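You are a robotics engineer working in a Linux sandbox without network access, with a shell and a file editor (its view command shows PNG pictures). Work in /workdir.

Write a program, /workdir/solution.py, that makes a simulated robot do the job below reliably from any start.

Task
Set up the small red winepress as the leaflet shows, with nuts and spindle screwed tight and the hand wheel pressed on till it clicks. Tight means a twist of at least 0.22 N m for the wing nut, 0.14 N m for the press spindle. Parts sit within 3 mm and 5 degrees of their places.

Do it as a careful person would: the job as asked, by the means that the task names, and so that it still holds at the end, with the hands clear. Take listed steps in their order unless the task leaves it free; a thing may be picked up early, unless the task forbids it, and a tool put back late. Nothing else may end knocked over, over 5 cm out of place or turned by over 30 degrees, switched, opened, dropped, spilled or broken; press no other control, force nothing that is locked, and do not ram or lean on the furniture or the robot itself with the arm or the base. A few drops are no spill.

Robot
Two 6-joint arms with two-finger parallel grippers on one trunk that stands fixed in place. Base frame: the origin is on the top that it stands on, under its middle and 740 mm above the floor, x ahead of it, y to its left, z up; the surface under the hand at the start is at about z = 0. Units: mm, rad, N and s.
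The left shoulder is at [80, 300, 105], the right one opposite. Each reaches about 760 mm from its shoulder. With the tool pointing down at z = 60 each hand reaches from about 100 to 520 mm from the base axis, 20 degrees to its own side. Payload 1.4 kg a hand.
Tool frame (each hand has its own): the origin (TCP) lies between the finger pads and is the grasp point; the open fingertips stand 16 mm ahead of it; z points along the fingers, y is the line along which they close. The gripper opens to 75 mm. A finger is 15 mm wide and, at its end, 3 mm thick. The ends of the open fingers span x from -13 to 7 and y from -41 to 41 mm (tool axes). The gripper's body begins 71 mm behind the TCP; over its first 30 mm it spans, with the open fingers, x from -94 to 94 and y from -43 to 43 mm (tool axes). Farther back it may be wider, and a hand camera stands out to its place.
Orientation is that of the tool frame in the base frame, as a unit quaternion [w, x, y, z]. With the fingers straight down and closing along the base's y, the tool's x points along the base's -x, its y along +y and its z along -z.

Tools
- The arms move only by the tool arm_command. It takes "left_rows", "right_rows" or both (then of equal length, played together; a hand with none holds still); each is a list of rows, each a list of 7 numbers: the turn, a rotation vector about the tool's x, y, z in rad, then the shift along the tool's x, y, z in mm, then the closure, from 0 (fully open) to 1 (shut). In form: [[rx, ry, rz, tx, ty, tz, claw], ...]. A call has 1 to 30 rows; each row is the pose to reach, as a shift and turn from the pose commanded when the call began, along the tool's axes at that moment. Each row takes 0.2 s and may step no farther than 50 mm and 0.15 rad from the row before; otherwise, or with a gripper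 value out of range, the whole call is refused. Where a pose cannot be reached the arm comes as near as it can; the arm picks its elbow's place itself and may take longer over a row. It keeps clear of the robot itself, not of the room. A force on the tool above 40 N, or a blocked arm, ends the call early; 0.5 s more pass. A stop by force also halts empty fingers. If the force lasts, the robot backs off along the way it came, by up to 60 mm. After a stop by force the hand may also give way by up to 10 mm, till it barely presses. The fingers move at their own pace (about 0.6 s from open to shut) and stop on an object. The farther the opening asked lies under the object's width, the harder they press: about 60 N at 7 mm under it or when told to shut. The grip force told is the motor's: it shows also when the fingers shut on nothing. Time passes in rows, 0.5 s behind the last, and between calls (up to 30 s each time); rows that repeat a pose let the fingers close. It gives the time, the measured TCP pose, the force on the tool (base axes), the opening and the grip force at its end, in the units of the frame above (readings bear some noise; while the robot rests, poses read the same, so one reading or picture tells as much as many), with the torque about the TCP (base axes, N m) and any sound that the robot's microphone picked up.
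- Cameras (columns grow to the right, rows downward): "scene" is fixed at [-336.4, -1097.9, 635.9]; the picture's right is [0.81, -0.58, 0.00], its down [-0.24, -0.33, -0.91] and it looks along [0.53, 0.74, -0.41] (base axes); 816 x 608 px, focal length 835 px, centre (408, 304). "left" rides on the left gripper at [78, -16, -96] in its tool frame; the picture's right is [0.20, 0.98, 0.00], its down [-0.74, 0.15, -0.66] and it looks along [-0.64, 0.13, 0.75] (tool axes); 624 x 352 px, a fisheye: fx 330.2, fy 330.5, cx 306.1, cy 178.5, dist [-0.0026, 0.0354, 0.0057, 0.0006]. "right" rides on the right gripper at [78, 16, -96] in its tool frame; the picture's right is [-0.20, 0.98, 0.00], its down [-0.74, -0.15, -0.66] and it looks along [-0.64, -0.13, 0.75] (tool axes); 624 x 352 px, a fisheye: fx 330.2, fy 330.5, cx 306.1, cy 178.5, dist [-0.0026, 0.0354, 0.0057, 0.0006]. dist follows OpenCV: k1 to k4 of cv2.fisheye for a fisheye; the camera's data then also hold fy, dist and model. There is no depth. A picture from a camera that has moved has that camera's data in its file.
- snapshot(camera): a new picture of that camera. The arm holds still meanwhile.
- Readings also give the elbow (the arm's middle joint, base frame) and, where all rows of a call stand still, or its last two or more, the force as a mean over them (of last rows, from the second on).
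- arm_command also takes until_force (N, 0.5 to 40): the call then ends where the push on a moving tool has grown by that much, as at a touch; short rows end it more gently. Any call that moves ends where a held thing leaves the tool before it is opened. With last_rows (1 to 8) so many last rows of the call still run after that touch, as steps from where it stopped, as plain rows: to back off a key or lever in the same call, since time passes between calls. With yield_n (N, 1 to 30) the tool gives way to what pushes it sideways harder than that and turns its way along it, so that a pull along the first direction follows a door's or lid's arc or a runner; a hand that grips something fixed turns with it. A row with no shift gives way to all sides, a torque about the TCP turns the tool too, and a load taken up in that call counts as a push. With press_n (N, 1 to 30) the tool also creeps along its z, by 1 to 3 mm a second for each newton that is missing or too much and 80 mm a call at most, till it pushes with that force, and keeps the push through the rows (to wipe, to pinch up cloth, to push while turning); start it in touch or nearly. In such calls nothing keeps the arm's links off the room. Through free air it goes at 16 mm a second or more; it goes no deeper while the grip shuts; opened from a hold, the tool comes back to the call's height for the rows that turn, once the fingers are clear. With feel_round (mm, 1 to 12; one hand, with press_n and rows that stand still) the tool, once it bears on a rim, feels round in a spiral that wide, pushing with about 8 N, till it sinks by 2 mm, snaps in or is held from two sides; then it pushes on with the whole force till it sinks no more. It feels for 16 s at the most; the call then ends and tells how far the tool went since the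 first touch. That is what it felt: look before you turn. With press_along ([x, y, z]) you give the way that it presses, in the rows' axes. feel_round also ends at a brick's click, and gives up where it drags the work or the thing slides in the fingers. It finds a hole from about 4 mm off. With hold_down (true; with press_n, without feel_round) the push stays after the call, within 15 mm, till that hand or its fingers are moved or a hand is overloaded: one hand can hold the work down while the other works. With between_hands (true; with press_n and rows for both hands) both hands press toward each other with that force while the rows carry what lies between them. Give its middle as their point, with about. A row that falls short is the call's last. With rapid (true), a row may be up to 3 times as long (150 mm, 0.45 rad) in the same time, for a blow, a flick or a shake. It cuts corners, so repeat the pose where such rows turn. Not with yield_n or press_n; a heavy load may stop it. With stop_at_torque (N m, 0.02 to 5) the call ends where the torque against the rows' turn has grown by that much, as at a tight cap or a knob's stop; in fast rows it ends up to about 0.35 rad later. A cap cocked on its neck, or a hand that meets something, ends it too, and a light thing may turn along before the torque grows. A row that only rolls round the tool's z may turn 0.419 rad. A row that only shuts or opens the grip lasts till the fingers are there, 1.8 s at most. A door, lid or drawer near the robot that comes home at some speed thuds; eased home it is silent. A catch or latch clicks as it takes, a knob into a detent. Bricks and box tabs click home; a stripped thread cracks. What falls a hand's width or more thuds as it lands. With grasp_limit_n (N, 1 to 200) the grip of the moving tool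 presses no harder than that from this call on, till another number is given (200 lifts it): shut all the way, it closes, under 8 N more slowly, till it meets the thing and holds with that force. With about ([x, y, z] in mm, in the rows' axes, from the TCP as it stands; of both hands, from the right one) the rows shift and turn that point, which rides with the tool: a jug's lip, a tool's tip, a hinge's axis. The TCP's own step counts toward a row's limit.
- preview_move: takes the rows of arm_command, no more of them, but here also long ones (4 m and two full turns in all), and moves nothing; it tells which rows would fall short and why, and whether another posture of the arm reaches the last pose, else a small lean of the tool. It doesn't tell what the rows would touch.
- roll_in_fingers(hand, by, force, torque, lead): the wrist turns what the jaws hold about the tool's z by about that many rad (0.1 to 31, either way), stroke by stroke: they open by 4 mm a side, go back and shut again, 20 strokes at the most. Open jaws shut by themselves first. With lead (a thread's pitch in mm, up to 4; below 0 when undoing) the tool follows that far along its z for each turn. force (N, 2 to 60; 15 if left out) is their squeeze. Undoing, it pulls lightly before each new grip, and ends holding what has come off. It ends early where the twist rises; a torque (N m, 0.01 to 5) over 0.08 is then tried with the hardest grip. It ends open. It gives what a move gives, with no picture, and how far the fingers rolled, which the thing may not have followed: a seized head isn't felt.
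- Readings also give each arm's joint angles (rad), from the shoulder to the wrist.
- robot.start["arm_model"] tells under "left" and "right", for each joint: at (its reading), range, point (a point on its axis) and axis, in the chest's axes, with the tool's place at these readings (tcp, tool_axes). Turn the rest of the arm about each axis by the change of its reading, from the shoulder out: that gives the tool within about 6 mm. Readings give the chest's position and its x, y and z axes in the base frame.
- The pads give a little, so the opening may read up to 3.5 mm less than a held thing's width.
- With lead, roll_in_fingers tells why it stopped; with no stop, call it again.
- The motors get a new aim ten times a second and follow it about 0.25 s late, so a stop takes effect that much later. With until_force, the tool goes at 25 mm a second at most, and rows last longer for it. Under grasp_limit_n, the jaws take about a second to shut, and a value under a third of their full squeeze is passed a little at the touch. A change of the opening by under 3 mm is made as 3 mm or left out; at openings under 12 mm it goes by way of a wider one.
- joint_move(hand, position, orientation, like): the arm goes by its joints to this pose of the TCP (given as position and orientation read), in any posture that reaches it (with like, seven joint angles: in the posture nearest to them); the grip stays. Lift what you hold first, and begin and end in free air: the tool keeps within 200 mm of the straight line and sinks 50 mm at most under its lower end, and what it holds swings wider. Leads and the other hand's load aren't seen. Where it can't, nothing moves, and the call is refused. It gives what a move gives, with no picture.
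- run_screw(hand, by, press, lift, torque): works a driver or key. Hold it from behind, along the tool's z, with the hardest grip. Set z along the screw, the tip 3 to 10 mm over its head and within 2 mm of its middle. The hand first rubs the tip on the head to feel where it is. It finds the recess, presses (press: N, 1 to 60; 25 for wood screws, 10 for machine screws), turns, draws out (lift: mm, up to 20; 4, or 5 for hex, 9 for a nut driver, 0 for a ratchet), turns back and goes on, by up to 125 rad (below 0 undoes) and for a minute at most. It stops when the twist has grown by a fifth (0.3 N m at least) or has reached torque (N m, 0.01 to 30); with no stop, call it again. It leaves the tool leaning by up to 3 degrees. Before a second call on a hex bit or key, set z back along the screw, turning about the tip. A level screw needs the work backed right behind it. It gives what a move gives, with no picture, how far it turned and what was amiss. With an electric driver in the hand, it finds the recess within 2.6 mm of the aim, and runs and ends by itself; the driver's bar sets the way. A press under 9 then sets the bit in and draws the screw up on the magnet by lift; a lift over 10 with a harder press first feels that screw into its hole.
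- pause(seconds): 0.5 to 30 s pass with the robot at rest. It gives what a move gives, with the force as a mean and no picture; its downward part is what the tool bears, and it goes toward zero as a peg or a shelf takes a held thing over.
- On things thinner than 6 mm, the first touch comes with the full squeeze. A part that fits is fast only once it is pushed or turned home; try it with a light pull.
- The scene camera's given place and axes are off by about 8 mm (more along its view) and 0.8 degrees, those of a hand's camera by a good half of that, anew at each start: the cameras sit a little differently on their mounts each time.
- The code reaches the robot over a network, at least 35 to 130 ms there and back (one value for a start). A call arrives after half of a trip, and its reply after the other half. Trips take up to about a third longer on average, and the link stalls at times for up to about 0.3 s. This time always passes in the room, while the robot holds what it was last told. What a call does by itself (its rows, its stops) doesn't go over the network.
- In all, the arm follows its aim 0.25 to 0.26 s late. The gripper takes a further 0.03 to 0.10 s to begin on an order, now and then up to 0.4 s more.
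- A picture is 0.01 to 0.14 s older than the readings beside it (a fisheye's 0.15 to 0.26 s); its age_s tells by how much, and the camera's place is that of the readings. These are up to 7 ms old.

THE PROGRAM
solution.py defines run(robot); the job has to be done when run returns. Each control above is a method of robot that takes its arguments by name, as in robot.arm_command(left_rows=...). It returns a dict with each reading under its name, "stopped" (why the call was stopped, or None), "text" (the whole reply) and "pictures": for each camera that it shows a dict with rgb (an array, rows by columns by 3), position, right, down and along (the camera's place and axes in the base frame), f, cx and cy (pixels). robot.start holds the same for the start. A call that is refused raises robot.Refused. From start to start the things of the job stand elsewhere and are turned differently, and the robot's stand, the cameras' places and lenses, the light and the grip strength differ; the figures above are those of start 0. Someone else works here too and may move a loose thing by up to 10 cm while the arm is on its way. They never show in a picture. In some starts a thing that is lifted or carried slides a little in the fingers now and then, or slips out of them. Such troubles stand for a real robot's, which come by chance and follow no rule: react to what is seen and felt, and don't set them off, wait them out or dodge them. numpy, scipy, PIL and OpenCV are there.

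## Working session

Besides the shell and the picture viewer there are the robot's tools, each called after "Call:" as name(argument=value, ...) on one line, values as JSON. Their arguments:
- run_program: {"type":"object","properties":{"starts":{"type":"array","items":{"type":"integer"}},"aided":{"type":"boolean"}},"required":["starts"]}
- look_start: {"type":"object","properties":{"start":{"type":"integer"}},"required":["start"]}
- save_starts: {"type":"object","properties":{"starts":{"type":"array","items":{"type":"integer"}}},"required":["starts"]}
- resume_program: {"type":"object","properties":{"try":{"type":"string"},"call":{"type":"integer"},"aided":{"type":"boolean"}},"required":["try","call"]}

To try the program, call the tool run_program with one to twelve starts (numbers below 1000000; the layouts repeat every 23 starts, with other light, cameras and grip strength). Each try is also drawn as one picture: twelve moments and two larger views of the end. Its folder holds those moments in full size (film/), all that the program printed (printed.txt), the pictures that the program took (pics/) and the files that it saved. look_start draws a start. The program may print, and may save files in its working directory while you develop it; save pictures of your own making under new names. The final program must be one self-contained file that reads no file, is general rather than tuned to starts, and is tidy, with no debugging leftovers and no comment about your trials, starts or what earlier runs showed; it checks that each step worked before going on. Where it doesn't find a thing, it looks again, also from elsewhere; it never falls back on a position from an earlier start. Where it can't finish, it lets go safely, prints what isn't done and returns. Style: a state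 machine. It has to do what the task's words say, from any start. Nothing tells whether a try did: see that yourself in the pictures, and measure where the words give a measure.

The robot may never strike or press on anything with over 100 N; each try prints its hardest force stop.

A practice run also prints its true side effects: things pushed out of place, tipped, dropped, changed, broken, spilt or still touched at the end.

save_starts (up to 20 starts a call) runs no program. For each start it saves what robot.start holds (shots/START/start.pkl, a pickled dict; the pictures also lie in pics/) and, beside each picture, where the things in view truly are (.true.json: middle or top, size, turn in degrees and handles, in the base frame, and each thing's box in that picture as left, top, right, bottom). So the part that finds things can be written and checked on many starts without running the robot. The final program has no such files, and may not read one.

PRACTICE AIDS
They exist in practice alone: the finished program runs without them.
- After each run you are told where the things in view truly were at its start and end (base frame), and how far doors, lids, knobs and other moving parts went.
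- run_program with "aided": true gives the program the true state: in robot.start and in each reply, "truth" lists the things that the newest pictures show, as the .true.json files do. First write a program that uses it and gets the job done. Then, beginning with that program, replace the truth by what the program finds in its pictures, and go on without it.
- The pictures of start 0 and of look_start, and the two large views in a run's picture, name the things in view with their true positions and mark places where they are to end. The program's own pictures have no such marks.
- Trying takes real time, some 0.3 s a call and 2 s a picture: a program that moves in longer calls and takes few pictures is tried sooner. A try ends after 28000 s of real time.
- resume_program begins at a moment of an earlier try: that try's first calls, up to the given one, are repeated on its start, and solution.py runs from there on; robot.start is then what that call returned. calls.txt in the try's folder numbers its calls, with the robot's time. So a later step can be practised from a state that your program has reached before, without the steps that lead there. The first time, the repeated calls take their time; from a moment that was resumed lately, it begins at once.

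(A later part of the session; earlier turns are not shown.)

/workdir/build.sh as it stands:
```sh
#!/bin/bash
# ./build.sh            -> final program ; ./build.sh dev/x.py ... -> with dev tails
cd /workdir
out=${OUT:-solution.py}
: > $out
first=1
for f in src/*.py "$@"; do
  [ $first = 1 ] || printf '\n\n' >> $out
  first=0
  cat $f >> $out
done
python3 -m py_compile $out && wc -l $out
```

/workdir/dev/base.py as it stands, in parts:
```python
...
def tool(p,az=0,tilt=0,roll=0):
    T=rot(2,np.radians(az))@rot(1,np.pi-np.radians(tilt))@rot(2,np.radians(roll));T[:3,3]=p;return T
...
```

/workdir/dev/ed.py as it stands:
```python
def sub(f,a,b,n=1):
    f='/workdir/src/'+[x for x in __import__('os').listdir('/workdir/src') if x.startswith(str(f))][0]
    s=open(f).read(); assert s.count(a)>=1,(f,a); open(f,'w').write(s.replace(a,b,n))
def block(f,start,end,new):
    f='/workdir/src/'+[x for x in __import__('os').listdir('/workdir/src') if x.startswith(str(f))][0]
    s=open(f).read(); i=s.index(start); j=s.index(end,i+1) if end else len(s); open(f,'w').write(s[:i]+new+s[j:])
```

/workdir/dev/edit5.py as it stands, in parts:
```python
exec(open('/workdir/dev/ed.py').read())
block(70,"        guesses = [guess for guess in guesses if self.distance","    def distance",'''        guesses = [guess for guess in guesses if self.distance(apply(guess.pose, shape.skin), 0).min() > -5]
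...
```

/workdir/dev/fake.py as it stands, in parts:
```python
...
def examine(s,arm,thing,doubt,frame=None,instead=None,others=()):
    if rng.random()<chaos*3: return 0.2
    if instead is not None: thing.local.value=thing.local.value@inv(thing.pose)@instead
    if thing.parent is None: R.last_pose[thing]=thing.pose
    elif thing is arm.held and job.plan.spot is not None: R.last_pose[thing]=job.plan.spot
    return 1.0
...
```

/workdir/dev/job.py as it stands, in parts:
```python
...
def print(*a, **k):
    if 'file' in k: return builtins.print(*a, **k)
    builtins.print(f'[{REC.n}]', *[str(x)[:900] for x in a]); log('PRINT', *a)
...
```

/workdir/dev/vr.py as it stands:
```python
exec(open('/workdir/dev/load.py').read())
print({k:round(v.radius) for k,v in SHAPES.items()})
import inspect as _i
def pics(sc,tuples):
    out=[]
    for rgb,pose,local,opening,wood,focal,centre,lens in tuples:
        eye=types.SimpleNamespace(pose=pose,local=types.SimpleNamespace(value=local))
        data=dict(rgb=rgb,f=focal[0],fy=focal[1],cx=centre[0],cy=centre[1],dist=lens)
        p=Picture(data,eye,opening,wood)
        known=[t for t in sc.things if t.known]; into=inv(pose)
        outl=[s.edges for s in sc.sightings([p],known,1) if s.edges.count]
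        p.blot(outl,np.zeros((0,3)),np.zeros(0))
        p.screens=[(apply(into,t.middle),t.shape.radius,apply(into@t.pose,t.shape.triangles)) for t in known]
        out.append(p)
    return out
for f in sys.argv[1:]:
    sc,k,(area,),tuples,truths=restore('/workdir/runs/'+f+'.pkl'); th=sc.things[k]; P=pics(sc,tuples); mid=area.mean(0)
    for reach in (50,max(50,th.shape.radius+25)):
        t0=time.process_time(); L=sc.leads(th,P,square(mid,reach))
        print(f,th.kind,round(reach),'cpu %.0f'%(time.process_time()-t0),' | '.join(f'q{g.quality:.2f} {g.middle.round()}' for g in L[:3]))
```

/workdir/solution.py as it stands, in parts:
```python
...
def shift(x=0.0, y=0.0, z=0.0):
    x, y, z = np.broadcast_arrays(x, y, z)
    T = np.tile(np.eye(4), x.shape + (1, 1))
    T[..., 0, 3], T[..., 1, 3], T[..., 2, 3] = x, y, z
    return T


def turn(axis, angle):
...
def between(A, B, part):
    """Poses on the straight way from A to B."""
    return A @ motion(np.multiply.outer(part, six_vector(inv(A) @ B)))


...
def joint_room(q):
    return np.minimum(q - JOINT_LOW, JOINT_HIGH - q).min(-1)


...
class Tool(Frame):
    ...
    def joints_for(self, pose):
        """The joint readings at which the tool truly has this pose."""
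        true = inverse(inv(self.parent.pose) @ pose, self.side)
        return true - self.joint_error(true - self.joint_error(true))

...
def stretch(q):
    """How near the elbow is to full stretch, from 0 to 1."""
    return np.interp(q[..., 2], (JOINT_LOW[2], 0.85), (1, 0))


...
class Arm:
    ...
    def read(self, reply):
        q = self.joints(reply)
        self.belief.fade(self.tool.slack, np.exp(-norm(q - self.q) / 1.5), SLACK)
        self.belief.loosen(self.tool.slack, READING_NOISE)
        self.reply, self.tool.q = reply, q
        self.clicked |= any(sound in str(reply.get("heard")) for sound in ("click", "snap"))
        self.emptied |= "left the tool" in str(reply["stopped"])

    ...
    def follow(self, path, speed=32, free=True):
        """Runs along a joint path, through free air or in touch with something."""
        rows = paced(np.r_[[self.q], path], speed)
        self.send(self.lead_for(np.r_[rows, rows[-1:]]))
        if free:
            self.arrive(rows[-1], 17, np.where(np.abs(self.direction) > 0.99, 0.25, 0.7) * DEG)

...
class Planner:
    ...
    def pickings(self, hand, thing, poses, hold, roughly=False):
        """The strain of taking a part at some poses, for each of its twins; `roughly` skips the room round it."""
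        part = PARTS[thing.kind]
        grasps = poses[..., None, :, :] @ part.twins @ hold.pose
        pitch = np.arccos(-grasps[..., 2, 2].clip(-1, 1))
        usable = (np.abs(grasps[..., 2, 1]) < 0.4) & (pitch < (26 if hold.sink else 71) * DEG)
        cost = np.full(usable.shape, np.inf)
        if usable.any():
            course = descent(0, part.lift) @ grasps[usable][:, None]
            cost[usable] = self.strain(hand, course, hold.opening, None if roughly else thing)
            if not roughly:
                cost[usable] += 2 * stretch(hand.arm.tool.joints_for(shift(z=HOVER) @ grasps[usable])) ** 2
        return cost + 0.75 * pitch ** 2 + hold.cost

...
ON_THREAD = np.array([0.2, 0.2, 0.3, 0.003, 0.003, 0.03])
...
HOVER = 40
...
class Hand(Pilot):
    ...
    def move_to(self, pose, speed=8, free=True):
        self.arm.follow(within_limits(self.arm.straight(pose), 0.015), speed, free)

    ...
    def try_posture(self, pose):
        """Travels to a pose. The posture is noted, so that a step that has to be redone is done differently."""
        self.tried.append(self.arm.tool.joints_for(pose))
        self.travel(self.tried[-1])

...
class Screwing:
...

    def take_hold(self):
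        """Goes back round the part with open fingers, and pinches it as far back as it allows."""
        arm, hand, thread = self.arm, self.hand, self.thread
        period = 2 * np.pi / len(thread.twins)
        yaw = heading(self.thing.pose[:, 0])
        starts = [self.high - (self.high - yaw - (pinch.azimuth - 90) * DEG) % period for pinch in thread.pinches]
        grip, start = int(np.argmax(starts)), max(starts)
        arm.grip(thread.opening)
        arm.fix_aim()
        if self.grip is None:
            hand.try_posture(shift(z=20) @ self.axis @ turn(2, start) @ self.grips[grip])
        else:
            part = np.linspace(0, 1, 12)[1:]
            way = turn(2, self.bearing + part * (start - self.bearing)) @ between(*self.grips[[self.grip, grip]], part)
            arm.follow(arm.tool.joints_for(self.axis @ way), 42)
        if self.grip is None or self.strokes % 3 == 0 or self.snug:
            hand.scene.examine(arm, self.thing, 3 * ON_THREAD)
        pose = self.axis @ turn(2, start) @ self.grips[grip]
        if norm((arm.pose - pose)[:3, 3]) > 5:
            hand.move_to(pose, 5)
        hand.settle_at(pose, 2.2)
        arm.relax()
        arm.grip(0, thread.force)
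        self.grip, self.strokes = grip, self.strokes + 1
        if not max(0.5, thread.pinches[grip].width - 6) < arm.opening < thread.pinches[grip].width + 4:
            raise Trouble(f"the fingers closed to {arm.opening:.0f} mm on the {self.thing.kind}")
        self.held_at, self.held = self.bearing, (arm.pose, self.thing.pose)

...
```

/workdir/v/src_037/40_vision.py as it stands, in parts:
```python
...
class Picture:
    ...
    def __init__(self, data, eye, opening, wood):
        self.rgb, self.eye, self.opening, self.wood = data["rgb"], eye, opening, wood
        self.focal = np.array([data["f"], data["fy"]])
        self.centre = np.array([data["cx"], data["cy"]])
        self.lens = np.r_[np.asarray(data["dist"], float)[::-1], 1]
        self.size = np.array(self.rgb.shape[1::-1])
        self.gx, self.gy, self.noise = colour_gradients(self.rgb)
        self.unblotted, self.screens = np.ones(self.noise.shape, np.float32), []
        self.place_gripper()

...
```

```bash
cd /workdir; export OMP_NUM_THREADS=1 OPENBLAS_NUM_THREADS=1; python3 - <<'EOF'
exec(open('/workdir/dev/ed.py').read())
sub(85,"""    def take_hold(self):
""","""    def come_down(self, grip, start):
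        \"\"\"Lowers the open fingers round the part: at the bearing `start`, unless a joint is near its limit there.\"\"\"
        arm, hand = self.arm, self.hand
        poses = turn(2, np.r_[start, np.linspace(self.high, self.low, 12)]) @ self.grips[grip]
        pose = poses[joint_room(arm.tool.joints_for(shift(z=20) @ self.axis @ poses)).clip(None, 0.12).argmax()]
        hand.try_posture(shift(z=20) @ self.axis @ pose)
        hand.scene.examine(arm, self.thing, 3 * ON_THREAD)
        hand.move_to(self.axis @ pose, 5)
        self.grip = grip

    def take_hold(self):
""")
sub(85,"""            hand.try_posture(shift(z=20) @ self.axis @ turn(2, start) @ self.grips[grip])
        else:
            part = np.linspace(0, 1, 12)[1:]
            way = turn(2, self.bearing + part * (start - self.bearing)) @ between(*self.grips[[self.grip, grip]], part)
            arm.follow(arm.tool.joints_for(self.axis @ way), 42)
        if self.grip is None or self.strokes % 3 == 0 or self.snug:
""","""            self.come_down(grip, start)
        part = np.linspace(0, 1, 12)[1:]
        way = turn(2, self.bearing + part * (start - self.bearing)) @ between(*self.grips[[self.grip, grip]], part)
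        arm.follow(arm.tool.joints_for(self.axis @ way), 42)
        if self.strokes % 3 == 0 or self.snug:
""")
sub(80,"""                cost[usable] += 2 * stretch(hand.arm.tool.joints_for(shift(z=HOVER) @ grasps[usable])) ** 2
""","""                above = hand.arm.tool.joints_for(shift(z=HOVER) @ grasps[usable])
                cost[usable] += 2 * stretch(above) ** 2 + 5 * (0.03 - joint_room(above)).clip(0, 0.2)
""")
EOF
./build.sh; awk 'length>120' solution.py | wc -l; sed -n 1,40p dev/fake.py | cut -c1-160; time timeout 500 python3 dev/fake.py 021_start15 0 0 2>&1 | tail -15 | cut -c1-200
```

```text
3079 solution.py
0
# smoke test: an ideal robot and blind trust instead of pictures.  fake.py RUN [seed] [chaos]
exec(open('/workdir/dev/load.py').read())
run=sys.argv[1];rng=np.random.default_rng(int(sys.argv[2]) if len(sys.argv)>2 else 0);chaos=float(sys.argv[3]) if len(sys.argv)>3 else 0
class Fake:
    class Refused(Exception): pass
    n=0;rows=0;twist=0;strokes=0
    def reply(s,arm,q,opening,stopped=None):
        s.n+=1;j=q*[-arm.side,1,1,1,-arm.side,-arm.side]+[0,0,0,0,np.pi/2,0]
        return {arm.hand+'_joint angles':np.insert(j,2,0).tolist(),arm.hand+'_opening':opening,arm.hand+'_ft_torque':[0,0,s.twist],'stopped':stopped,'heard':'cl
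    def arm_command(s,**k):
        arm=next(a for a in job.scene.arms if a.hand+'_rows' in k);rows=np.array(k[arm.hand+'_rows']);s.rows+=len(rows)
        assert len(rows)<=30 and np.isfinite(rows).all()
        aim=inverse(forward(arm.aim,arm.side)@motion(rows[-1,[3,4,5,0,1,2]]),arm.side)
        q=aim-arm.friction.lead(aim,arm.direction);opening=75*(1-rows[-1,6]);stopped=None
        if state is State.CLICK and opening<40 and arm.tool.pose_at(q)[2,3]<job.thing.pose[2,3]+15: q=arm.q
        if opening==0:
            if state in (State.GRIP_THREAD,State.RUN_DOWN,State.TIGHTEN): opening=arm.opening if arm.opening<40 and state is not State.GRIP_THREAD else s.width(
            elif arm.held: opening=arm.opening
            elif state is State.FETCH: opening=job.plan.hold.width
        s.twist=0
        if state in (State.RUN_DOWN,State.TIGHTEN) and job.screwing.strokes>2: s.twist=0.4
        if rng.random()<chaos and state is not State.SURVEY:
            stopped='chaos';q=(q+arm.q)/2
            if arm.held and rng.random()<.5: opening=0;arm.held.was=s.last_pose.get(arm.held)
        return s.reply(arm,q,opening,stopped)
    last_pose={}
    def width(s):
        w=job.screwing;return w.thread.pinches[int(np.argmin([abs(six_vector(inv(w.axis@turn(2,w.bearing)@g)@w.arm.pose)[:3]).sum() for g in w.grips]))].width
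    def joint_move(s,hand,position,orientation):
        arm=next(a for a in job.scene.arms if a.hand==hand);return s.reply(arm,within_limits(arm.aim,0.02),arm.opening)
R=Fake();sc=restore(sorted(glob.glob(f'/workdir/runs/{run}/ck/*.pkl'))[0],R)[0].scene
for a in sc.arms: a.robot=R
_S=Scene;Scene=lambda r:sc;job=Job(R);Scene=_S
def examine(s,arm,thing,doubt,frame=None,instead=None,others=()):
    if rng.random()<chaos*3: return 0.2
    if instead is not None: thing.local.value=thing.local.value@inv(thing.pose)@instead
    if thing.parent is None: R.last_pose[thing]=thing.pose
    elif thing is arm.held and job.plan.spot is not None: R.last_pose[thing]=job.plan.spot
    return 1.0
Scene.examine=examine
| |be |ri |pa |st |st |st |st |st |st |st |st |ho |pl set_ |yo |yo grip run_ grip run_ grip run_ tigh grip tigh |nu grip run_ grip run_ grip run_ tigh grip tigh |nu set_ sear veri |sp grip run_ grip r
021_start15 left [] calls 404 rows 3612 96s
real	1m36.412s
user	1m22.448s
sys	0m0.619s
```

```bash
cd /workdir; cp solution.py v/solution_038.py; grep -c "open(\|pickle\|import os\|dev/" solution.py
```

```text
0
```

Call:
run_program(starts=[180,181,182,183,184,185,186,187,188,189,190,191])

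```text
start 180: the simulator could not run this start; take another

start 181: the simulator could not run this start; take another

start 182: the simulator could not run this start; take another

start 183: the simulator could not run this start; take another

start 184: the simulator could not run this start; take another

start 185: the simulator could not run this start; take another

start 186: the simulator could not run this start; take another

start 187: the simulator could not run this start; take another

start 188: the simulator could not run this start; take another

start 189: the simulator could not run this start; take another

start 190: the simulator could not run this start; take another

start 191: the simulator could not run this start; take another
```

```bash
cd /workdir; ls runs | tail -5; ls -la runs/038* 2>/dev/null | head -20; df -h /workdir /tmp | cat; free -m; ps aux --sort=-rss | head -6 | cut -c1-160; cmp solution.py v/solution_038.py && python3 -c "import solution; print('imports', solution.run)"
```

```text
038_start187
038_start188
038_start189
038_start190
038_start191
runs/038_start180:
total 164
drwxr-xr-x   4 agent agent   4096 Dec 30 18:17 .
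drwxr-xr-x 164 agent agent   4096 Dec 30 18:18 ..
drwxr-xr-x   2 agent agent   4096 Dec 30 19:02 .link
drwxr-xr-x   2 agent agent   4096 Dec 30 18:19 pics
-rw-r--r--   1 agent agent      0 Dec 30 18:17 printed.txt
-rw-r--r--   1 agent agent 150613 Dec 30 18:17 solution.py

runs/038_start181:
total 164
drwxr-xr-x   4 agent agent   4096 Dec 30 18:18 .
drwxr-xr-x 164 agent agent   4096 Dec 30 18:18 ..
drwxr-xr-x   2 agent agent   4096 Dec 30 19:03 .link
drwxr-xr-x   2 agent agent   4096 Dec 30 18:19 pics
-rw-r--r--   1 agent agent      0 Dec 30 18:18 printed.txt
-rw-r--r--   1 agent agent 150613 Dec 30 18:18 solution.py

runs/038_start182:
total 164
Filesystem      Size  Used Avail Use% Mounted on
/dev/vda        252G   48G   34G  59% /
/dev/vda        252G   48G   34G  59% /
               total        used        free      shared  buff/cache   available
Mem:            3984         392        2936          13         915        3591
Swap:              0           0           0
USER       PID %CPU %MEM    VSZ   RSS TTY      STAT START   TIME COMMAND
root         1  0.6  0.4  69360 17264 ?        S<Ll Dec29  12:34 /process_api --firecracker-init --addr 0.0.0.0:2024 --max-ws-buffer-size 32768 --block-local-co
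agent    17858  0.0  0.1   7112  4220 ?        R    21:28   0:00 ps aux --sort=-rss
agent    17860  0.0  0.0   7696  3380 ?        S    21:28   0:00 cut -c1-160
agent      434  0.0  0.0   6096  3324 ?        Ss   Dec29   0:02 bash /dev/fd/3
imports <function run at 0x7fc078b00ae0>
```

Call:
look_start(start=180)

```text
t: 0.0
left_position: [396.7, 294.8, 126.1]
left_orientation: [-0.007, -0.001, 1.0, -0.006]
left_force: [-0.6, 0.7, 0.4]
left_ft_torque: [0.0, -0.04, -0.02]
left_opening: 74.9
left_grip_force: 0.0
left_joint angles: [0.009, 0.442, 0.0, 1.283, 1.431, 1.559, 0.01]
left_elbow: [192.9, 299.0, 343.9]
right_position: [396.5, -295.7, 126.7]
right_orientation: [-0.017, 0.002, 1.0, 0.004]
right_force: [0.4, -0.4, 0.1]
right_ft_torque: [-0.03, -0.01, 0.01]
right_opening: 74.9
right_grip_force: 0.0
right_joint angles: [0.007, 0.463, 0.0, 1.253, 1.461, 1.562, 0.01]
right_elbow: [198.1, -298.9, 341.0]
chest position: [-0.1, 0.2, 105.0]
chest axes: [[1.0, 0.0, 0.0], [0.0, 1.0, 0.0], [0.0, 0.0, 1.0]]
pictures: runs/039_start180/pics/000_scene.png, runs/039_start180/pics/000_right.png, runs/039_start180/pics/000_left.png
```

```bash
cd /workdir; for d in runs/038_start*; do echo $d $(ls $d/pics | wc -l) first $(stat -c %y $d/solution.py | cut -c12-19) lastpic $(stat -c %y $d/pics | cut -c12-19) link $(stat -c %y $d/.link | cut -c12-19) printed $(wc -c < $d/printed.txt); done; for d in runs/029_start16[0159]; do echo $d $(ls $d/pics | wc -l) first $(stat -c %y $d/solution.py | cut -c12-19) end $(stat -c %y $d/printed.txt | cut -c12-19); done; ls runs/038_start180/pics | tail -3; dmesg 2>/dev/null | tail -5 | cut -c1-200
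```

```text
runs/038_start180 42 first 18:17:53 lastpic 18:19:09 link 19:02:53 printed 0
runs/038_start181 42 first 18:18:20 lastpic 18:19:35 link 19:03:33 printed 0
runs/038_start182 42 first 18:17:55 lastpic 18:19:10 link 18:19:15 printed 0
runs/038_start183 42 first 18:17:54 lastpic 18:19:10 link 19:03:04 printed 0
runs/038_start184 42 first 18:18:07 lastpic 18:19:32 link 19:03:33 printed 0
runs/038_start185 42 first 18:18:23 lastpic 18:19:42 link 19:03:37 printed 0
runs/038_start186 42 first 18:17:55 lastpic 18:19:10 link 19:03:00 printed 0
runs/038_start187 42 first 18:18:21 lastpic 18:19:36 link 18:19:41 printed 0
runs/038_start188 42 first 18:18:07 lastpic 18:19:28 link 19:03:33 printed 0
runs/038_start189 42 first 18:18:07 lastpic 18:19:32 link 19:03:30 printed 0
runs/038_start190 42 first 18:18:06 lastpic 18:19:22 link 19:03:26 printed 0
runs/038_start191 42 first 18:18:22 lastpic 18:19:41 link 19:03:32 printed 0
runs/029_start160 418 first 11:13:38 end 12:38:09
runs/029_start161 370 first 11:14:01 end 12:22:35
runs/029_start165 400 first 11:13:22 end 12:25:38
runs/029_start169 360 first 11:13:36 end 12:22:25
055_right.png
058_right.json
058_right.png
```

```bash
cd /workdir; export OMP_NUM_THREADS=1 OPENBLAS_NUM_THREADS=1; grep -n "unblotted" src/*.py | cut -c1-170; grep -n "def open_pixels" -A4 src/40_vision.py; python3 - <<'EOF'
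exec(open('/workdir/dev/ed.py').read())
sub(40,"np.ones(self.noise.shape, np.float32), []","np.ones(self.noise.shape, np.uint8), []")
EOF
./build.sh; cp solution.py v/solution_040.py
(timeout 200 python3 dev/mem.py 2>&1 | tail -2 | cut -c1-140) & timeout 200 python3 dev/vr.py 037_start160/ld/0270 037_start160/ld/0684 037_start164/ld/0603 | tail -6 | cut -c1-160; wait
```

```text
src/40_vision.py:70:        self.unblotted, self.screens = np.ones(self.noise.shape, np.float32), []
src/40_vision.py:109:            cv2.polylines(self.unblotted, dashes, False, 0, 4, shift=3)
src/40_vision.py:111:            cv2.circle(self.unblotted, (int(u), int(v)), int(size), 0, -1)
src/40_vision.py:112:        self.gx, self.gy = self.gx * self.unblotted[..., None], self.gy * self.unblotted[..., None]
src/50_search.py:178:        self.masks = [picture.open_pixels() * picture.unblotted for picture in pictures]
src/50_search.py:277:        paint = (own - wood - 0.08) / (own + wood + 0.08) * free * cv2.dilate(picture.unblotted, np.ones((7, 7)))
131:    def open_pixels(self):
132-        """An image that is 0 on the gripper and at the border, and 1 elsewhere."""
133-        return cv2.erode(1 - self.covered(self.gripper), np.ones((7, 7)), borderValue=0)
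134-
135-    def pixels(self, uv):
3079 solution.py
037_start160/ld/0270 rack 50 cpu 2 q0.26 [288. 251.  48.]
037_start160/ld/0270 rack 127 cpu 2 q0.77 [292. 256.  48.] | q0.47 [293. 213.  48.] | q0.46 [290. 298.  48.]
037_start160/ld/0684 stave 50 cpu 8 q0.58 [259. 319.  51.]
037_start160/ld/0684 stave 72 cpu 8 q0.57 [259. 319.  51.] | q0.34 [229. 338.   6.]
037_start164/ld/0603 nut 50 cpu 3 q0.67 [ 542. -394.    8.]
037_start164/ld/0603 nut 50 cpu 3 q0.67 [ 542. -394.    8.]
locate nut {'VmHWM': 391, 'VmRSS': 391, 'RssAnon': 334} cpu 38
take_stock  {'VmHWM': 391, 'VmRSS': 353, 'RssAnon': 296} cpu 41
```

```bash
cd /workdir; grep -n "def covered" -A9 src/40_vision.py; grep -n "def sample" -A5 src/*.py | cut -c1-170
```

```text
121:    def covered(self, triangles):
122-        """An image that is 1 where some triangles are in the way and 0 elsewhere."""
123-        mask = np.zeros(self.rgb.shape[:2], np.float32)
124-        corners = triangles[(triangles[..., 2] > 1).all(1)]
125-        along = np.linspace(0, 1, 6)[:, None]
126-        rims = corners[:, :, None] * (1 - along) + np.roll(corners, -1, 1)[:, :, None] * along
127-        for rim in self.project(rims).reshape(len(corners), 18, 2):
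128-            cv2.fillPoly(mask, [np.int32(np.rint(rim))], 1)
129-        return mask
130-
src/40_vision.py:28:def sample(image, uv, how=cv2.INTER_LINEAR):
src/40_vision.py-29-    return cv2.remap(image, np.float32(uv), None, how, borderMode=cv2.BORDER_REPLICATE)
src/40_vision.py-30-
src/40_vision.py-31-
src/40_vision.py-32-def colour_gradients(rgb):
src/40_vision.py-33-    """The gradients of three opponent colours, and how large noise makes them."""
```

Call:
run_program(starts=[200,201,202,203,204,205,206,207,208,209])

```text
start 200: the program ran to its end; ended at 2421 s after 1008 calls; force stops 0; side effects: none; picture: runs/040_start200/film.png
truly, at the start (base frame, mm): juice beaker middle [329.0, -485.0, 20.0], turned -87.0 degrees; stave ring middle [541.0, 201.0, 11.0], turned 173.0 degrees; oak stave middle [200.0, 285.0, 51.0], turned -65.0 degrees; oak stave middle [218.0, 246.0, 51.0], turned -65.0 degrees; oak stave middle [236.0, 207.0, 51.0], turned -65.0 degrees; oak stave middle [254.0, 168.0, 51.0], turned -65.0 degrees; oak stave middle [253.0, 309.0, 51.0], turned -65.0 degrees; oak stave middle [271.0, 270.0, 51.0], turned -65.0 degrees; oak stave middle [289.0, 231.0, 51.0], turned -65.0 degrees; oak stave middle [307.0, 192.0, 51.0], turned -65.0 degrees; basket hoop middle [429.0, 361.0, 9.0], turned -68.0 degrees; pomace parcel middle [223.0, -400.0, 18.0], turned -9.0 degrees; oak plunger middle [229.0, -307.0, 33.0], turned -172.0 degrees; press yoke middle [217.0, 85.0, 7.0], turned 6.0 degrees; wing nut middle [425.0, -209.0, 9.0], turned 65.0 degrees; wing nut middle [438.0, -492.0, 9.0], turned -27.0 degrees
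truly, at the end (base frame, mm): juice beaker middle [213.0, -199.0, 27.0], turned 59.0 degrees; stave ring middle [303.0, -110.0, 67.0], turned 134.0 degrees; oak stave middle [303.0, -63.0, 101.0], turned -91.0 degrees; oak stave middle [270.0, -76.0, 101.0], turned -46.0 degrees; oak stave middle [335.0, -144.0, 101.0], turned -46.0 degrees; oak stave middle [350.0, -111.0, 101.0], turned -1.0 degrees; oak stave middle [255.0, -109.0, 101.0], turned 179.0 degrees; oak stave middle [336.0, -77.0, 101.0], turned -136.0 degrees; oak stave middle [269.0, -143.0, 101.0], turned -136.0 degrees; oak stave middle [302.0, -157.0, 101.0], turned -91.0 degrees; basket hoop middle [302.0, -109.0, 141.0], turned -136.0 degrees; pomace parcel middle [303.0, -109.0, 79.0], turned -89.0 degrees; oak plunger middle [302.0, -110.0, 130.0], turned -79.0 degrees; press yoke middle [303.0, -111.0, 173.0], turned 90.0 degrees; wing nut middle [303.0, -20.0, 191.0], turned 98.0 degrees; wing nut middle [303.0, -200.0, 191.0], turned 82.0 degrees
CHECK: the parcel is 2.2 mm beside its seat, -0.2 mm above it and leans by 0 degrees
The winepress is set up.

start 201: the program ran to its end; ended at 2874 s after 1128 calls; force stops 0; side effects: none; picture: runs/040_start201/film.png
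truly, at the start (base frame, mm): juice beaker middle [158.0, -212.0, 20.0], turned 173.0 degrees; stave ring middle [451.0, 184.0, 11.0], turned -66.0 degrees; oak stave middle [170.0, 267.0, 51.0], turned -55.0 degrees; oak stave middle [195.0, 231.0, 51.0], turned -55.0 degrees; oak stave middle [219.0, 196.0, 51.0], turned -55.0 degrees; oak stave middle [244.0, 161.0, 51.0], turned -55.0 degrees; oak stave middle [218.0, 300.0, 51.0], turned -55.0 degrees; oak stave middle [243.0, 264.0, 51.0], turned -55.0 degrees; oak stave middle [267.0, 229.0, 51.0], turned -55.0 degrees; oak stave middle [292.0, 194.0, 51.0], turned -55.0 degrees; basket hoop middle [501.0, 359.0, 9.0], turned -152.0 degrees; pomace parcel middle [232.0, -397.0, 18.0], turned 19.0 degrees; oak plunger middle [518.0, -508.0, 33.0], turned 80.0 degrees; press yoke middle [217.0, 58.0, 7.0], turned 3.0 degrees; wing nut middle [491.0, -126.0, 9.0], turned 159.0 degrees; wing nut middle [459.0, -375.0, 9.0], turned 60.0 degrees
truly, at the end (base frame, mm): juice beaker middle [264.0, -201.0, 27.0], turned 82.0 degrees; stave ring middle [353.0, -110.0, 67.0], turned -45.0 degrees; oak stave middle [319.0, -144.0, 101.0], turned -135.0 degrees; oak stave middle [319.0, -77.0, 101.0], turned -45.0 degrees; oak stave middle [400.0, -111.0, 101.0], turned 0.0 degrees; oak stave middle [386.0, -77.0, 101.0], turned -135.0 degrees; oak stave middle [305.0, -110.0, 101.0], turned 180.0 degrees; oak stave middle [353.0, -63.0, 101.0], turned -90.0 degrees; oak stave middle [352.0, -157.0, 101.0], turned -90.0 degrees; oak stave middle [385.0, -144.0, 101.0], turned -45.0 degrees; basket hoop middle [352.0, -109.0, 141.0], turned 135.0 degrees; pomace parcel middle [351.0, -111.0, 79.0], turned 115.0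 degrees; oak plunger middle [353.0, -110.0, 130.0], turned 139.0 degrees; press yoke middle [353.0, -111.0, 173.0], turned -90.0 degrees; wing nut middle [353.0, -20.0, 191.0], turned 103.0 degrees; wing nut middle [353.0, -200.0, 191.0], turned 83.0 degrees
FETCH: the right arm stopped short: stopped in row 7 (right hand): the held thing left the tool; the commanded pose is now the measured one
INSERT: the right arm stopped short: stopped in row 4 (right hand): the held thing left the tool; the commanded pose is now the measured one
The winepress is set up.

start 202: the program ran to its end; ended at 2708 s after 1061 calls; force stops 0; side effects: none; picture: runs/040_start202/film.png
truly, at the start (base frame, mm): juice beaker middle [210.0, -317.0, 20.0], turned 56.0 degrees; stave ring middle [479.0, 197.0, 11.0], turned -88.0 degrees; oak stave middle [167.0, 285.0, 51.0], turned -56.0 degrees; oak stave middle [191.0, 250.0, 51.0], turned -56.0 degrees; oak stave middle [215.0, 214.0, 51.0], turned -56.0 degrees; oak stave middle [239.0, 178.0, 51.0], turned -56.0 degrees; oak stave middle [216.0, 318.0, 51.0], turned -56.0 degrees; oak stave middle [240.0, 282.0, 51.0], turned -56.0 degrees; oak stave middle [263.0, 246.0, 51.0], turned -56.0 degrees; oak stave middle [287.0, 210.0, 51.0], turned -56.0 degrees; basket hoop middle [556.0, 352.0, 9.0], turned -48.0 degrees; pomace parcel middle [546.0, -515.0, 18.0], turned 158.0 degrees; oak plunger middle [220.0, -475.0, 33.0], turned 83.0 degrees; press yoke middle [374.0, 41.0, 7.0], turned 178.0 degrees; wing nut middle [312.0, -278.0, 9.0], turned 116.0 degrees; wing nut middle [491.0, -129.0, 9.0], turned -163.0 degrees
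truly, at the end (base frame, mm): stave ring middle [352.0, -110.0, 67.0], turned -135.0 degrees; oak stave middle [353.0, -63.0, 101.0], turned -91.0 degrees; oak stave middle [386.0, -144.0, 101.0], turned -46.0 degrees; oak stave middle [400.0, -111.0, 101.0], turned 0.0 degrees; oak stave middle [352.0, -157.0, 101.0], turned -90.0 degrees; oak stave middle [386.0, -77.0, 101.0], turned -135.0 degrees; basket hoop middle [353.0, -110.0, 141.0], turned -135.0 degrees; oak plunger middle [353.0, -110.0, 130.0], turned -155.0 degrees; press yoke middle [353.0, -109.0, 173.0], turned 90.0 degrees; wing nut middle [353.0, -20.0, 191.0], turned 47.0 degrees; wing nut middle [353.0, -200.0, 191.0], turned 71.0 degrees; press spindle middle [353.0, -109.0, 203.0], turned 107.0 degrees; hand wheel middle [353.0, -109.0, 237.0], turned -67.0 degrees; screw holder middle [393.0, -410.0, 17.0], turned -90.0 degrees; rubber seal middle [308.0, -570.0, 16.0], turned -90.0 degrees; stave holder middle [227.0, 248.0, 13.0], turned -56.0 degrees
The winepress is set up.

start 203: the program ran to its end; ended at 2584 s after 1026 calls; force stops 0; side effects: none; picture: runs/040_start203/film.png
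truly, at the start (base frame, mm): juice beaker middle [176.0, -402.0, 20.0], turned 162.0 degrees; stave ring middle [516.0, 152.0, 11.0], turned -84.0 degrees; oak stave middle [289.0, 273.0, 51.0], turned -85.0 degrees; oak stave middle [292.0, 230.0, 51.0], turned -85.0 degrees; oak stave middle [296.0, 187.0, 51.0], turned -85.0 degrees; oak stave middle [299.0, 144.0, 51.0], turned -85.0 degrees; oak stave middle [347.0, 277.0, 51.0], turned -85.0 degrees; oak stave middle [350.0, 234.0, 51.0], turned -85.0 degrees; oak stave middle [353.0, 191.0, 51.0], turned -85.0 degrees; oak stave middle [357.0, 148.0, 51.0], turned -85.0 degrees; basket hoop middle [503.0, 293.0, 9.0], turned -92.0 degrees; pomace parcel middle [491.0, -247.0, 18.0], turned -159.0 degrees; oak plunger middle [363.0, -347.0, 33.0], turned -82.0 degrees; press yoke middle [160.0, 61.0, 7.0], turned 17.0 degrees; wing nut middle [278.0, -394.0, 9.0], turned 165.0 degrees; wing nut middle [253.0, -466.0, 9.0], turned -172.0 degrees
truly, at the end (base frame, mm): juice beaker middle [263.0, -250.0, 27.0], turned 29.0 degrees; stave ring middle [353.0, -160.0, 67.0], turned 180.0 degrees; oak stave middle [319.0, -126.0, 101.0], turned -45.0 degrees; oak stave middle [353.0, -113.0, 101.0], turned -90.0 degrees; oak stave middle [386.0, -194.0, 101.0], turned -45.0 degrees; oak stave middle [386.0, -126.0, 101.0], turned -135.0 degrees; oak stave middle [319.0, -193.0, 101.0], turned -135.0 degrees; oak stave middle [306.0, -160.0, 101.0], turned -180.0 degrees; oak stave middle [352.0, -207.0, 101.0], turned -90.0 degrees; oak stave middle [400.0, -160.0, 101.0], turned 0.0 degrees; basket hoop middle [352.0, -159.0, 141.0], turned -135.0 degrees; pomace parcel middle [353.0, -159.0, 79.0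], turned 148.0 degrees; oak plunger middle [353.0, -160.0, 130.0], turned -66.0 degrees; press yoke middle [353.0, -159.0, 173.0], turned 90.0 degrees; wing nut middle [353.0, -250.0, 191.0], turned 66.0 degrees; wing nut middle [353.0, -70.0, 191.0], turned 109.0 degrees
The winepress is set up.

start 204: the program ran to its end; ended at 2219 s after 898 calls; force stops 0; side effects: none; picture: runs/040_start204/film.png
truly, at the start (base frame, mm): juice beaker middle [219.0, -308.0, 20.0], turned -140.0 degrees; stave ring middle [484.0, 189.0, 11.0], turned -96.0 degrees; oak stave middle [248.0, 269.0, 51.0], turned -79.0 degrees; oak stave middle [256.0, 227.0, 51.0], turned -79.0 degrees; oak stave middle [264.0, 185.0, 51.0], turned -79.0 degrees; oak stave middle [272.0, 142.0, 51.0], turned -79.0 degrees; oak stave middle [305.0, 280.0, 51.0], turned -79.0 degrees; oak stave middle [313.0, 238.0, 51.0], turned -79.0 degrees; oak stave middle [321.0, 196.0, 51.0], turned -79.0 degrees; oak stave middle [329.0, 154.0, 51.0], turned -79.0 degrees; basket hoop middle [454.0, 342.0, 9.0], turned 92.0 degrees; pomace parcel middle [171.0, -418.0, 18.0], turned -51.0 degrees; oak plunger middle [505.0, -477.0, 33.0], turned -44.0 degrees; press yoke middle [291.0, 65.0, 7.0], turned -3.0 degrees; wing nut middle [404.0, -497.0, 9.0], turned -86.0 degrees; wing nut middle [446.0, -38.0, 9.0], turned 56.0 degrees
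truly, at the end (base frame, mm): juice beaker middle [213.0, -200.0, 27.0], turned -162.0 degrees; stave ring middle [303.0, -110.0, 67.0], turned -90.0 degrees; oak stave middle [303.0, -63.0, 101.0], turned -90.0 degrees; oak stave middle [255.0, -110.0, 101.0], turned 180.0 degrees; oak stave middle [302.0, -157.0, 101.0], turned -91.0 degrees; oak stave middle [337.0, -77.0, 101.0], turned -136.0 degrees; oak stave middle [269.0, -143.0, 101.0], turned -135.0 degrees; oak stave middle [270.0, -76.0, 101.0], turned -45.0 degrees; basket hoop middle [303.0, -110.0, 141.0], turned 0.0 degrees; oak plunger middle [304.0, -109.0, 130.0], turned 29.0 degrees; press yoke middle [303.0, -110.0, 173.0], turned 90.0 degrees; wing nut middle [303.0, -200.0, 191.0], turned 149.0 degrees; wing nut middle [303.0, -20.0, 191.0], turned 30.0 degrees; hand wheel middle [303.0, -110.0, 237.0], turned 76.0 degrees; screw holder middle [343.0, -410.0, 17.0], turned -90.0 degrees; rubber seal middle [258.0, -570.0, 16.0], turned -90.0 degrees
The winepress is set up.

start 205: the program ran to its end; ended at 2651 s after 1073 calls; force stops 0; side effects: none; picture: runs/040_start205/film.png
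truly, at the start (base frame, mm): juice beaker middle [498.0, -231.0, 20.0], turned 143.0 degrees; stave ring middle [136.0, -51.0, 11.0], turned 178.0 degrees; oak stave middle [255.0, 282.0, 51.0], turned -92.0 degrees; oak stave middle [253.0, 239.0, 51.0], turned -92.0 degrees; oak stave middle [252.0, 197.0, 51.0], turned -92.0 degrees; oak stave middle [250.0, 154.0, 51.0], turned -92.0 degrees; oak stave middle [313.0, 280.0, 51.0], turned -92.0 degrees; oak stave middle [311.0, 237.0, 51.0], turned -92.0 degrees; oak stave middle [310.0, 194.0, 51.0], turned -92.0 degrees; oak stave middle [308.0, 151.0, 51.0], turned -92.0 degrees; basket hoop middle [555.0, 162.0, 9.0], turned -123.0 degrees; pomace parcel middle [174.0, -362.0, 18.0], turned -114.0 degrees; oak plunger middle [369.0, -359.0, 33.0], turned -126.0 degrees; press yoke middle [412.0, 12.0, 7.0], turned -170.0 degrees; wing nut middle [468.0, -562.0, 9.0], turned -7.0 degrees; wing nut middle [209.0, -458.0, 9.0], turned -30.0 degrees
truly, at the end (base frame, mm): juice beaker middle [263.0, -248.0, 27.0], turned 156.0 degrees; stave ring middle [352.0, -160.0, 67.0], turned 135.0 degrees; oak stave middle [319.0, -193.0, 101.0], turned -135.0 degrees; oak stave middle [319.0, -127.0, 101.0], turned -45.0 degrees; oak stave middle [352.0, -207.0, 101.0], turned -90.0 degrees; oak stave middle [386.0, -126.0, 101.0], turned -135.0 degrees; oak stave middle [305.0, -160.0, 101.0], turned 180.0 degrees; oak stave middle [352.0, -113.0, 101.0], turned -90.0 degrees; oak stave middle [386.0, -193.0, 101.0], turned 135.0 degrees; oak stave middle [400.0, -160.0, 101.0], turned 0.0 degrees; basket hoop middle [354.0, -160.0, 141.0], turned 180.0 degrees; pomace parcel middle [353.0, -159.0, 79.0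], turned 104.0 degrees; press yoke middle [352.0, -161.0, 173.0], turned -90.0 degrees; wing nut middle [353.0, -70.0, 191.0], turned 95.0 degrees; wing nut middle [353.0, -250.0, 191.0], turned 65.0 degrees; press spindle middle [352.0, -161.0, 203.0], turned 121.0 degrees
The winepress is set up.

start 206: the program ran to its end; ended at 2774 s after 1092 calls; force stops 0; side effects: none; picture: runs/040_start206/film.png
truly, at the start (base frame, mm): juice beaker middle [311.0, -428.0, 20.0], turned 78.0 degrees; stave ring middle [462.0, 195.0, 11.0], turned 40.0 degrees; oak stave middle [257.0, 318.0, 51.0], turned -88.0 degrees; oak stave middle [259.0, 275.0, 51.0], turned -88.0 degrees; oak stave middle [260.0, 232.0, 51.0], turned -88.0 degrees; oak stave middle [262.0, 189.0, 51.0], turned -88.0 degrees; oak stave middle [315.0, 320.0, 51.0], turned -88.0 degrees; oak stave middle [317.0, 277.0, 51.0], turned -88.0 degrees; oak stave middle [318.0, 234.0, 51.0], turned -88.0 degrees; oak stave middle [320.0, 191.0, 51.0], turned -88.0 degrees; basket hoop middle [611.0, 366.0, 9.0], turned -100.0 degrees; pomace parcel middle [335.0, -322.0, 18.0], turned 101.0 degrees; oak plunger middle [539.0, -503.0, 33.0], turned -25.0 degrees; press yoke middle [138.0, 97.0, 7.0], turned -127.0 degrees; wing nut middle [468.0, -224.0, 9.0], turned 89.0 degrees; wing nut middle [187.0, -266.0, 9.0], turned 132.0 degrees
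truly, at the end (base frame, mm): juice beaker middle [264.0, -199.0, 27.0], turned 156.0 degrees; stave ring middle [353.0, -111.0, 67.0], turned -45.0 degrees; oak stave middle [319.0, -143.0, 101.0], turned -135.0 degrees; oak stave middle [306.0, -110.0, 101.0], turned 180.0 degrees; oak stave middle [319.0, -77.0, 101.0], turned -45.0 degrees; oak stave middle [386.0, -77.0, 101.0], turned -135.0 degrees; oak stave middle [352.0, -158.0, 101.0], turned -90.0 degrees; oak stave middle [353.0, -63.0, 101.0], turned -90.0 degrees; oak stave middle [386.0, -144.0, 101.0], turned 135.0 degrees; basket hoop middle [354.0, -110.0, 141.0], turned -135.0 degrees; pomace parcel middle [354.0, -111.0, 79.0], turned 179.0 degrees; oak plunger middle [353.0, -109.0, 130.0], turned 32.0 degrees; press yoke middle [353.0, -110.0, 173.0], turned -90.0 degrees; wing nut middle [353.0, -200.0, 191.0], turned 73.0 degrees; wing nut middle [353.0, -20.0, 191.0], turned 43.0 degrees; screw holder middle [393.0, -410.0, 17.0], turned -90.0 degrees
The winepress is set up.

start 207: the program ran to its end; ended at 2503 s after 1008 calls; force stops 0; side effects: none; picture: runs/040_start207/film.png
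truly, at the start (base frame, mm): juice beaker middle [502.0, -65.0, 20.0], turned -106.0 degrees; stave ring middle [523.0, 207.0, 11.0], turned -166.0 degrees; oak stave middle [295.0, 288.0, 51.0], turned -77.0 degrees; oak stave middle [305.0, 247.0, 51.0], turned -77.0 degrees; oak stave middle [315.0, 205.0, 51.0], turned -77.0 degrees; oak stave middle [324.0, 163.0, 51.0], turned -77.0 degrees; oak stave middle [352.0, 301.0, 51.0], turned -77.0 degrees; oak stave middle [362.0, 260.0, 51.0], turned -77.0 degrees; oak stave middle [371.0, 218.0, 51.0], turned -77.0 degrees; oak stave middle [381.0, 176.0, 51.0], turned -77.0 degrees; basket hoop middle [518.0, 374.0, 9.0], turned -144.0 degrees; pomace parcel middle [224.0, -451.0, 18.0], turned 164.0 degrees; oak plunger middle [394.0, -291.0, 33.0], turned -97.0 degrees; press yoke middle [390.0, 43.0, 7.0], turned -171.0 degrees; wing nut middle [475.0, -278.0, 9.0], turned -94.0 degrees; press spindle middle [287.0, -373.0, 12.0], turned 109.0 degrees
truly, at the end (base frame, mm): juice beaker middle [265.0, -198.0, 27.0], turned -65.0 degrees; stave ring middle [353.0, -110.0, 67.0], turned 89.0 degrees; oak stave middle [319.0, -143.0, 101.0], turned -136.0 degrees; oak stave middle [320.0, -76.0, 101.0], turned -46.0 degrees; oak stave middle [352.0, -157.0, 101.0], turned -91.0 degrees; oak stave middle [400.0, -111.0, 101.0], turned -1.0 degrees; oak stave middle [386.0, -77.0, 101.0], turned -135.0 degrees; oak stave middle [306.0, -109.0, 101.0], turned 179.0 degrees; oak stave middle [353.0, -63.0, 101.0], turned -91.0 degrees; oak stave middle [386.0, -144.0, 101.0], turned -46.0 degrees; basket hoop middle [352.0, -109.0, 141.0], turned 89.0 degrees; pomace parcel middle [352.0, -110.0, 79.0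], turned -102.0 degrees; oak plunger middle [353.0, -109.0, 130.0], turned -68.0 degrees; press yoke middle [353.0, -110.0, 173.0], turned -90.0 degrees; wing nut middle [353.0, -20.0, 191.0], turned 39.0 degrees; wing nut middle [353.0, -200.0, 191.0], turned 43.0 degrees
INSERT: the right arm stopped short: stopped in row 7 (right hand): the held thing left the tool; the commanded pose is now the measured one
The winepress is set up.

start 208: the simulator could not run this start; take another

start 209: the program ran to its end; ended at 3027 s after 1168 calls; force stops 0; side effects: none; picture: runs/040_start209/film.png
truly, at the start (base frame, mm): juice beaker middle [490.0, 313.0, 20.0], turned -6.0 degrees; stave ring middle [395.0, 537.0, 11.0], turned -90.0 degrees; oak stave middle [214.0, 676.0, 51.0], turned -93.0 degrees; oak stave middle [211.0, 633.0, 51.0], turned -93.0 degrees; oak stave middle [209.0, 590.0, 51.0], turned -93.0 degrees; oak stave middle [207.0, 547.0, 51.0], turned -93.0 degrees; oak stave middle [272.0, 673.0, 51.0], turned -93.0 degrees; oak stave middle [269.0, 630.0, 51.0], turned -93.0 degrees; oak stave middle [267.0, 587.0, 51.0], turned -93.0 degrees; oak stave middle [265.0, 544.0, 51.0], turned -93.0 degrees; basket hoop middle [632.0, 621.0, 9.0], turned 3.0 degrees; pomace parcel middle [579.0, -34.0, 18.0], turned 17.0 degrees; oak plunger middle [493.0, 121.0, 33.0], turned 167.0 degrees; press yoke middle [354.0, 420.0, 7.0], turned 16.0 degrees; wing nut middle [478.0, -177.0, 9.0], turned -36.0 degrees; wing nut middle [258.0, 33.0, 9.0], turned -124.0 degrees
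truly, at the end (base frame, mm): juice beaker middle [261.0, 150.0, 27.0], turned -135.0 degrees; stave ring middle [353.0, 240.0, 67.0], turned -90.0 degrees; oak stave middle [305.0, 241.0, 101.0], turned 179.0 degrees; oak stave middle [400.0, 240.0, 101.0], turned 180.0 degrees; oak stave middle [319.0, 274.0, 101.0], turned -46.0 degrees; oak stave middle [319.0, 207.0, 101.0], turned -135.0 degrees; oak stave middle [353.0, 287.0, 101.0], turned -91.0 degrees; oak stave middle [352.0, 193.0, 101.0], turned 89.0 degrees; oak stave middle [386.0, 206.0, 101.0], turned -45.0 degrees; basket hoop middle [353.0, 241.0, 141.0], turned -46.0 degrees; pomace parcel middle [355.0, 239.0, 79.0], turned 23.0 degrees; oak plunger middle [353.0, 240.0, 130.0], turned 157.0 degrees; press yoke middle [353.0, 241.0, 173.0], turned -90.0 degrees; wing nut middle [353.0, 330.0, 191.0], turned 46.0 degrees; wing nut middle [353.0, 150.0, 191.0], turned 150.0 degrees; hand wheel middle [353.0, 241.0, 237.0], turned 91.0 degrees
INSERT: the left arm stopped short: stopped in row 7 (left hand): the held thing left the tool; the commanded pose is now the measured one
INSERT: the left arm stopped short: stopped in row 15 (left hand): the held thing left the tool; the commanded pose is now the measured one
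INSERT: the left arm stopped short: stopped in row 5 (left hand): the held thing left the tool; the commanded pose is now the measured one
The winepress is set up.
```

```bash
cd /workdir; sort -k3 -n /tmp/mem.log | head -4; ls runs/040_start208 runs/040_start208/pics | tail -8 | tr '\n' ' '; echo; d=runs/040_start208; echo $(ls $d/pics | wc -l) first $(stat -c %y $d/solution.py | cut -c12-19) lastpic $(stat -c %y $d/pics | cut -c12-19) link $(stat -c %y $d/.link | cut -c12-19); cat $d/printed.txt; head -24 /tmp/mem.log | awk '{printf "%s %d; ",$1,$3/1000}'; echo; cat dev/ends.py | cut -c1-200; python3 dev/ends.py 040
```

```text
22:18:57 MemAvailable: 707152 kB
21:37:13 MemAvailable: 732592 kB
21:37:53 MemAvailable: 753552 kB
21:37:33 MemAvailable: 760088 kB

0 first lastpic link
21:32:12 3694; 21:32:32 3446; 21:32:52 3197; 21:33:13 2842; 21:33:33 2573; 21:33:53 2276; 21:34:13 1844; 21:34:33 1616; 21:34:53 1586; 21:35:13 1394; 21:35:33 1362; 21:35:53 1223; 21:36:13 1035; 21:36:33 891; 21:36:53 803; 21:37:13 732; 21:37:33 760; 21:37:53 753; 21:38:13 816; 21:38:33 872; 21:38:53 910; 21:39:13 901; 21:39:34 907; 21:39:54 904; 
import sys,glob
from PIL import Image, ImageDraw
batch=sys.argv[1]
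ds=sorted(glob.glob(f'runs/{batch}_start*'))
if len(sys.argv)>2: ds=[d for d in ds if d.split('start')[-1] in sys.argv[2:]]
W,H=640,400
n=len(ds); cols=3
out=Image.new('RGB',(cols*W,((n+cols-1)//cols)*H))
for i,d in enumerate(ds):
    im=Image.open(sorted(glob.glob(d+'/film/*.png'))[-1]).convert('RGB')
    ImageDraw.Draw(im).text((4,20),d,fill=(255,255,0))
    out.paste(im,((i%cols)*W,(i//cols)*H))
out.save(f'/tmp/ends_{batch}.png')ls: cannot access 'runs/040_start208': No such file or directory
ls: cannot access 'runs/040_start208/pics': No such file or directory
ls: cannot access 'runs/040_start208/pics': No such file or directory
stat: cannot statx 'runs/040_start208/solution.py': No such file or directory
stat: cannot statx 'runs/040_start208/pics': No such file or directory
stat: cannot statx 'runs/040_start208/.link': No such file or directory
cat: runs/040_start208/printed.txt: No such file or directory
```

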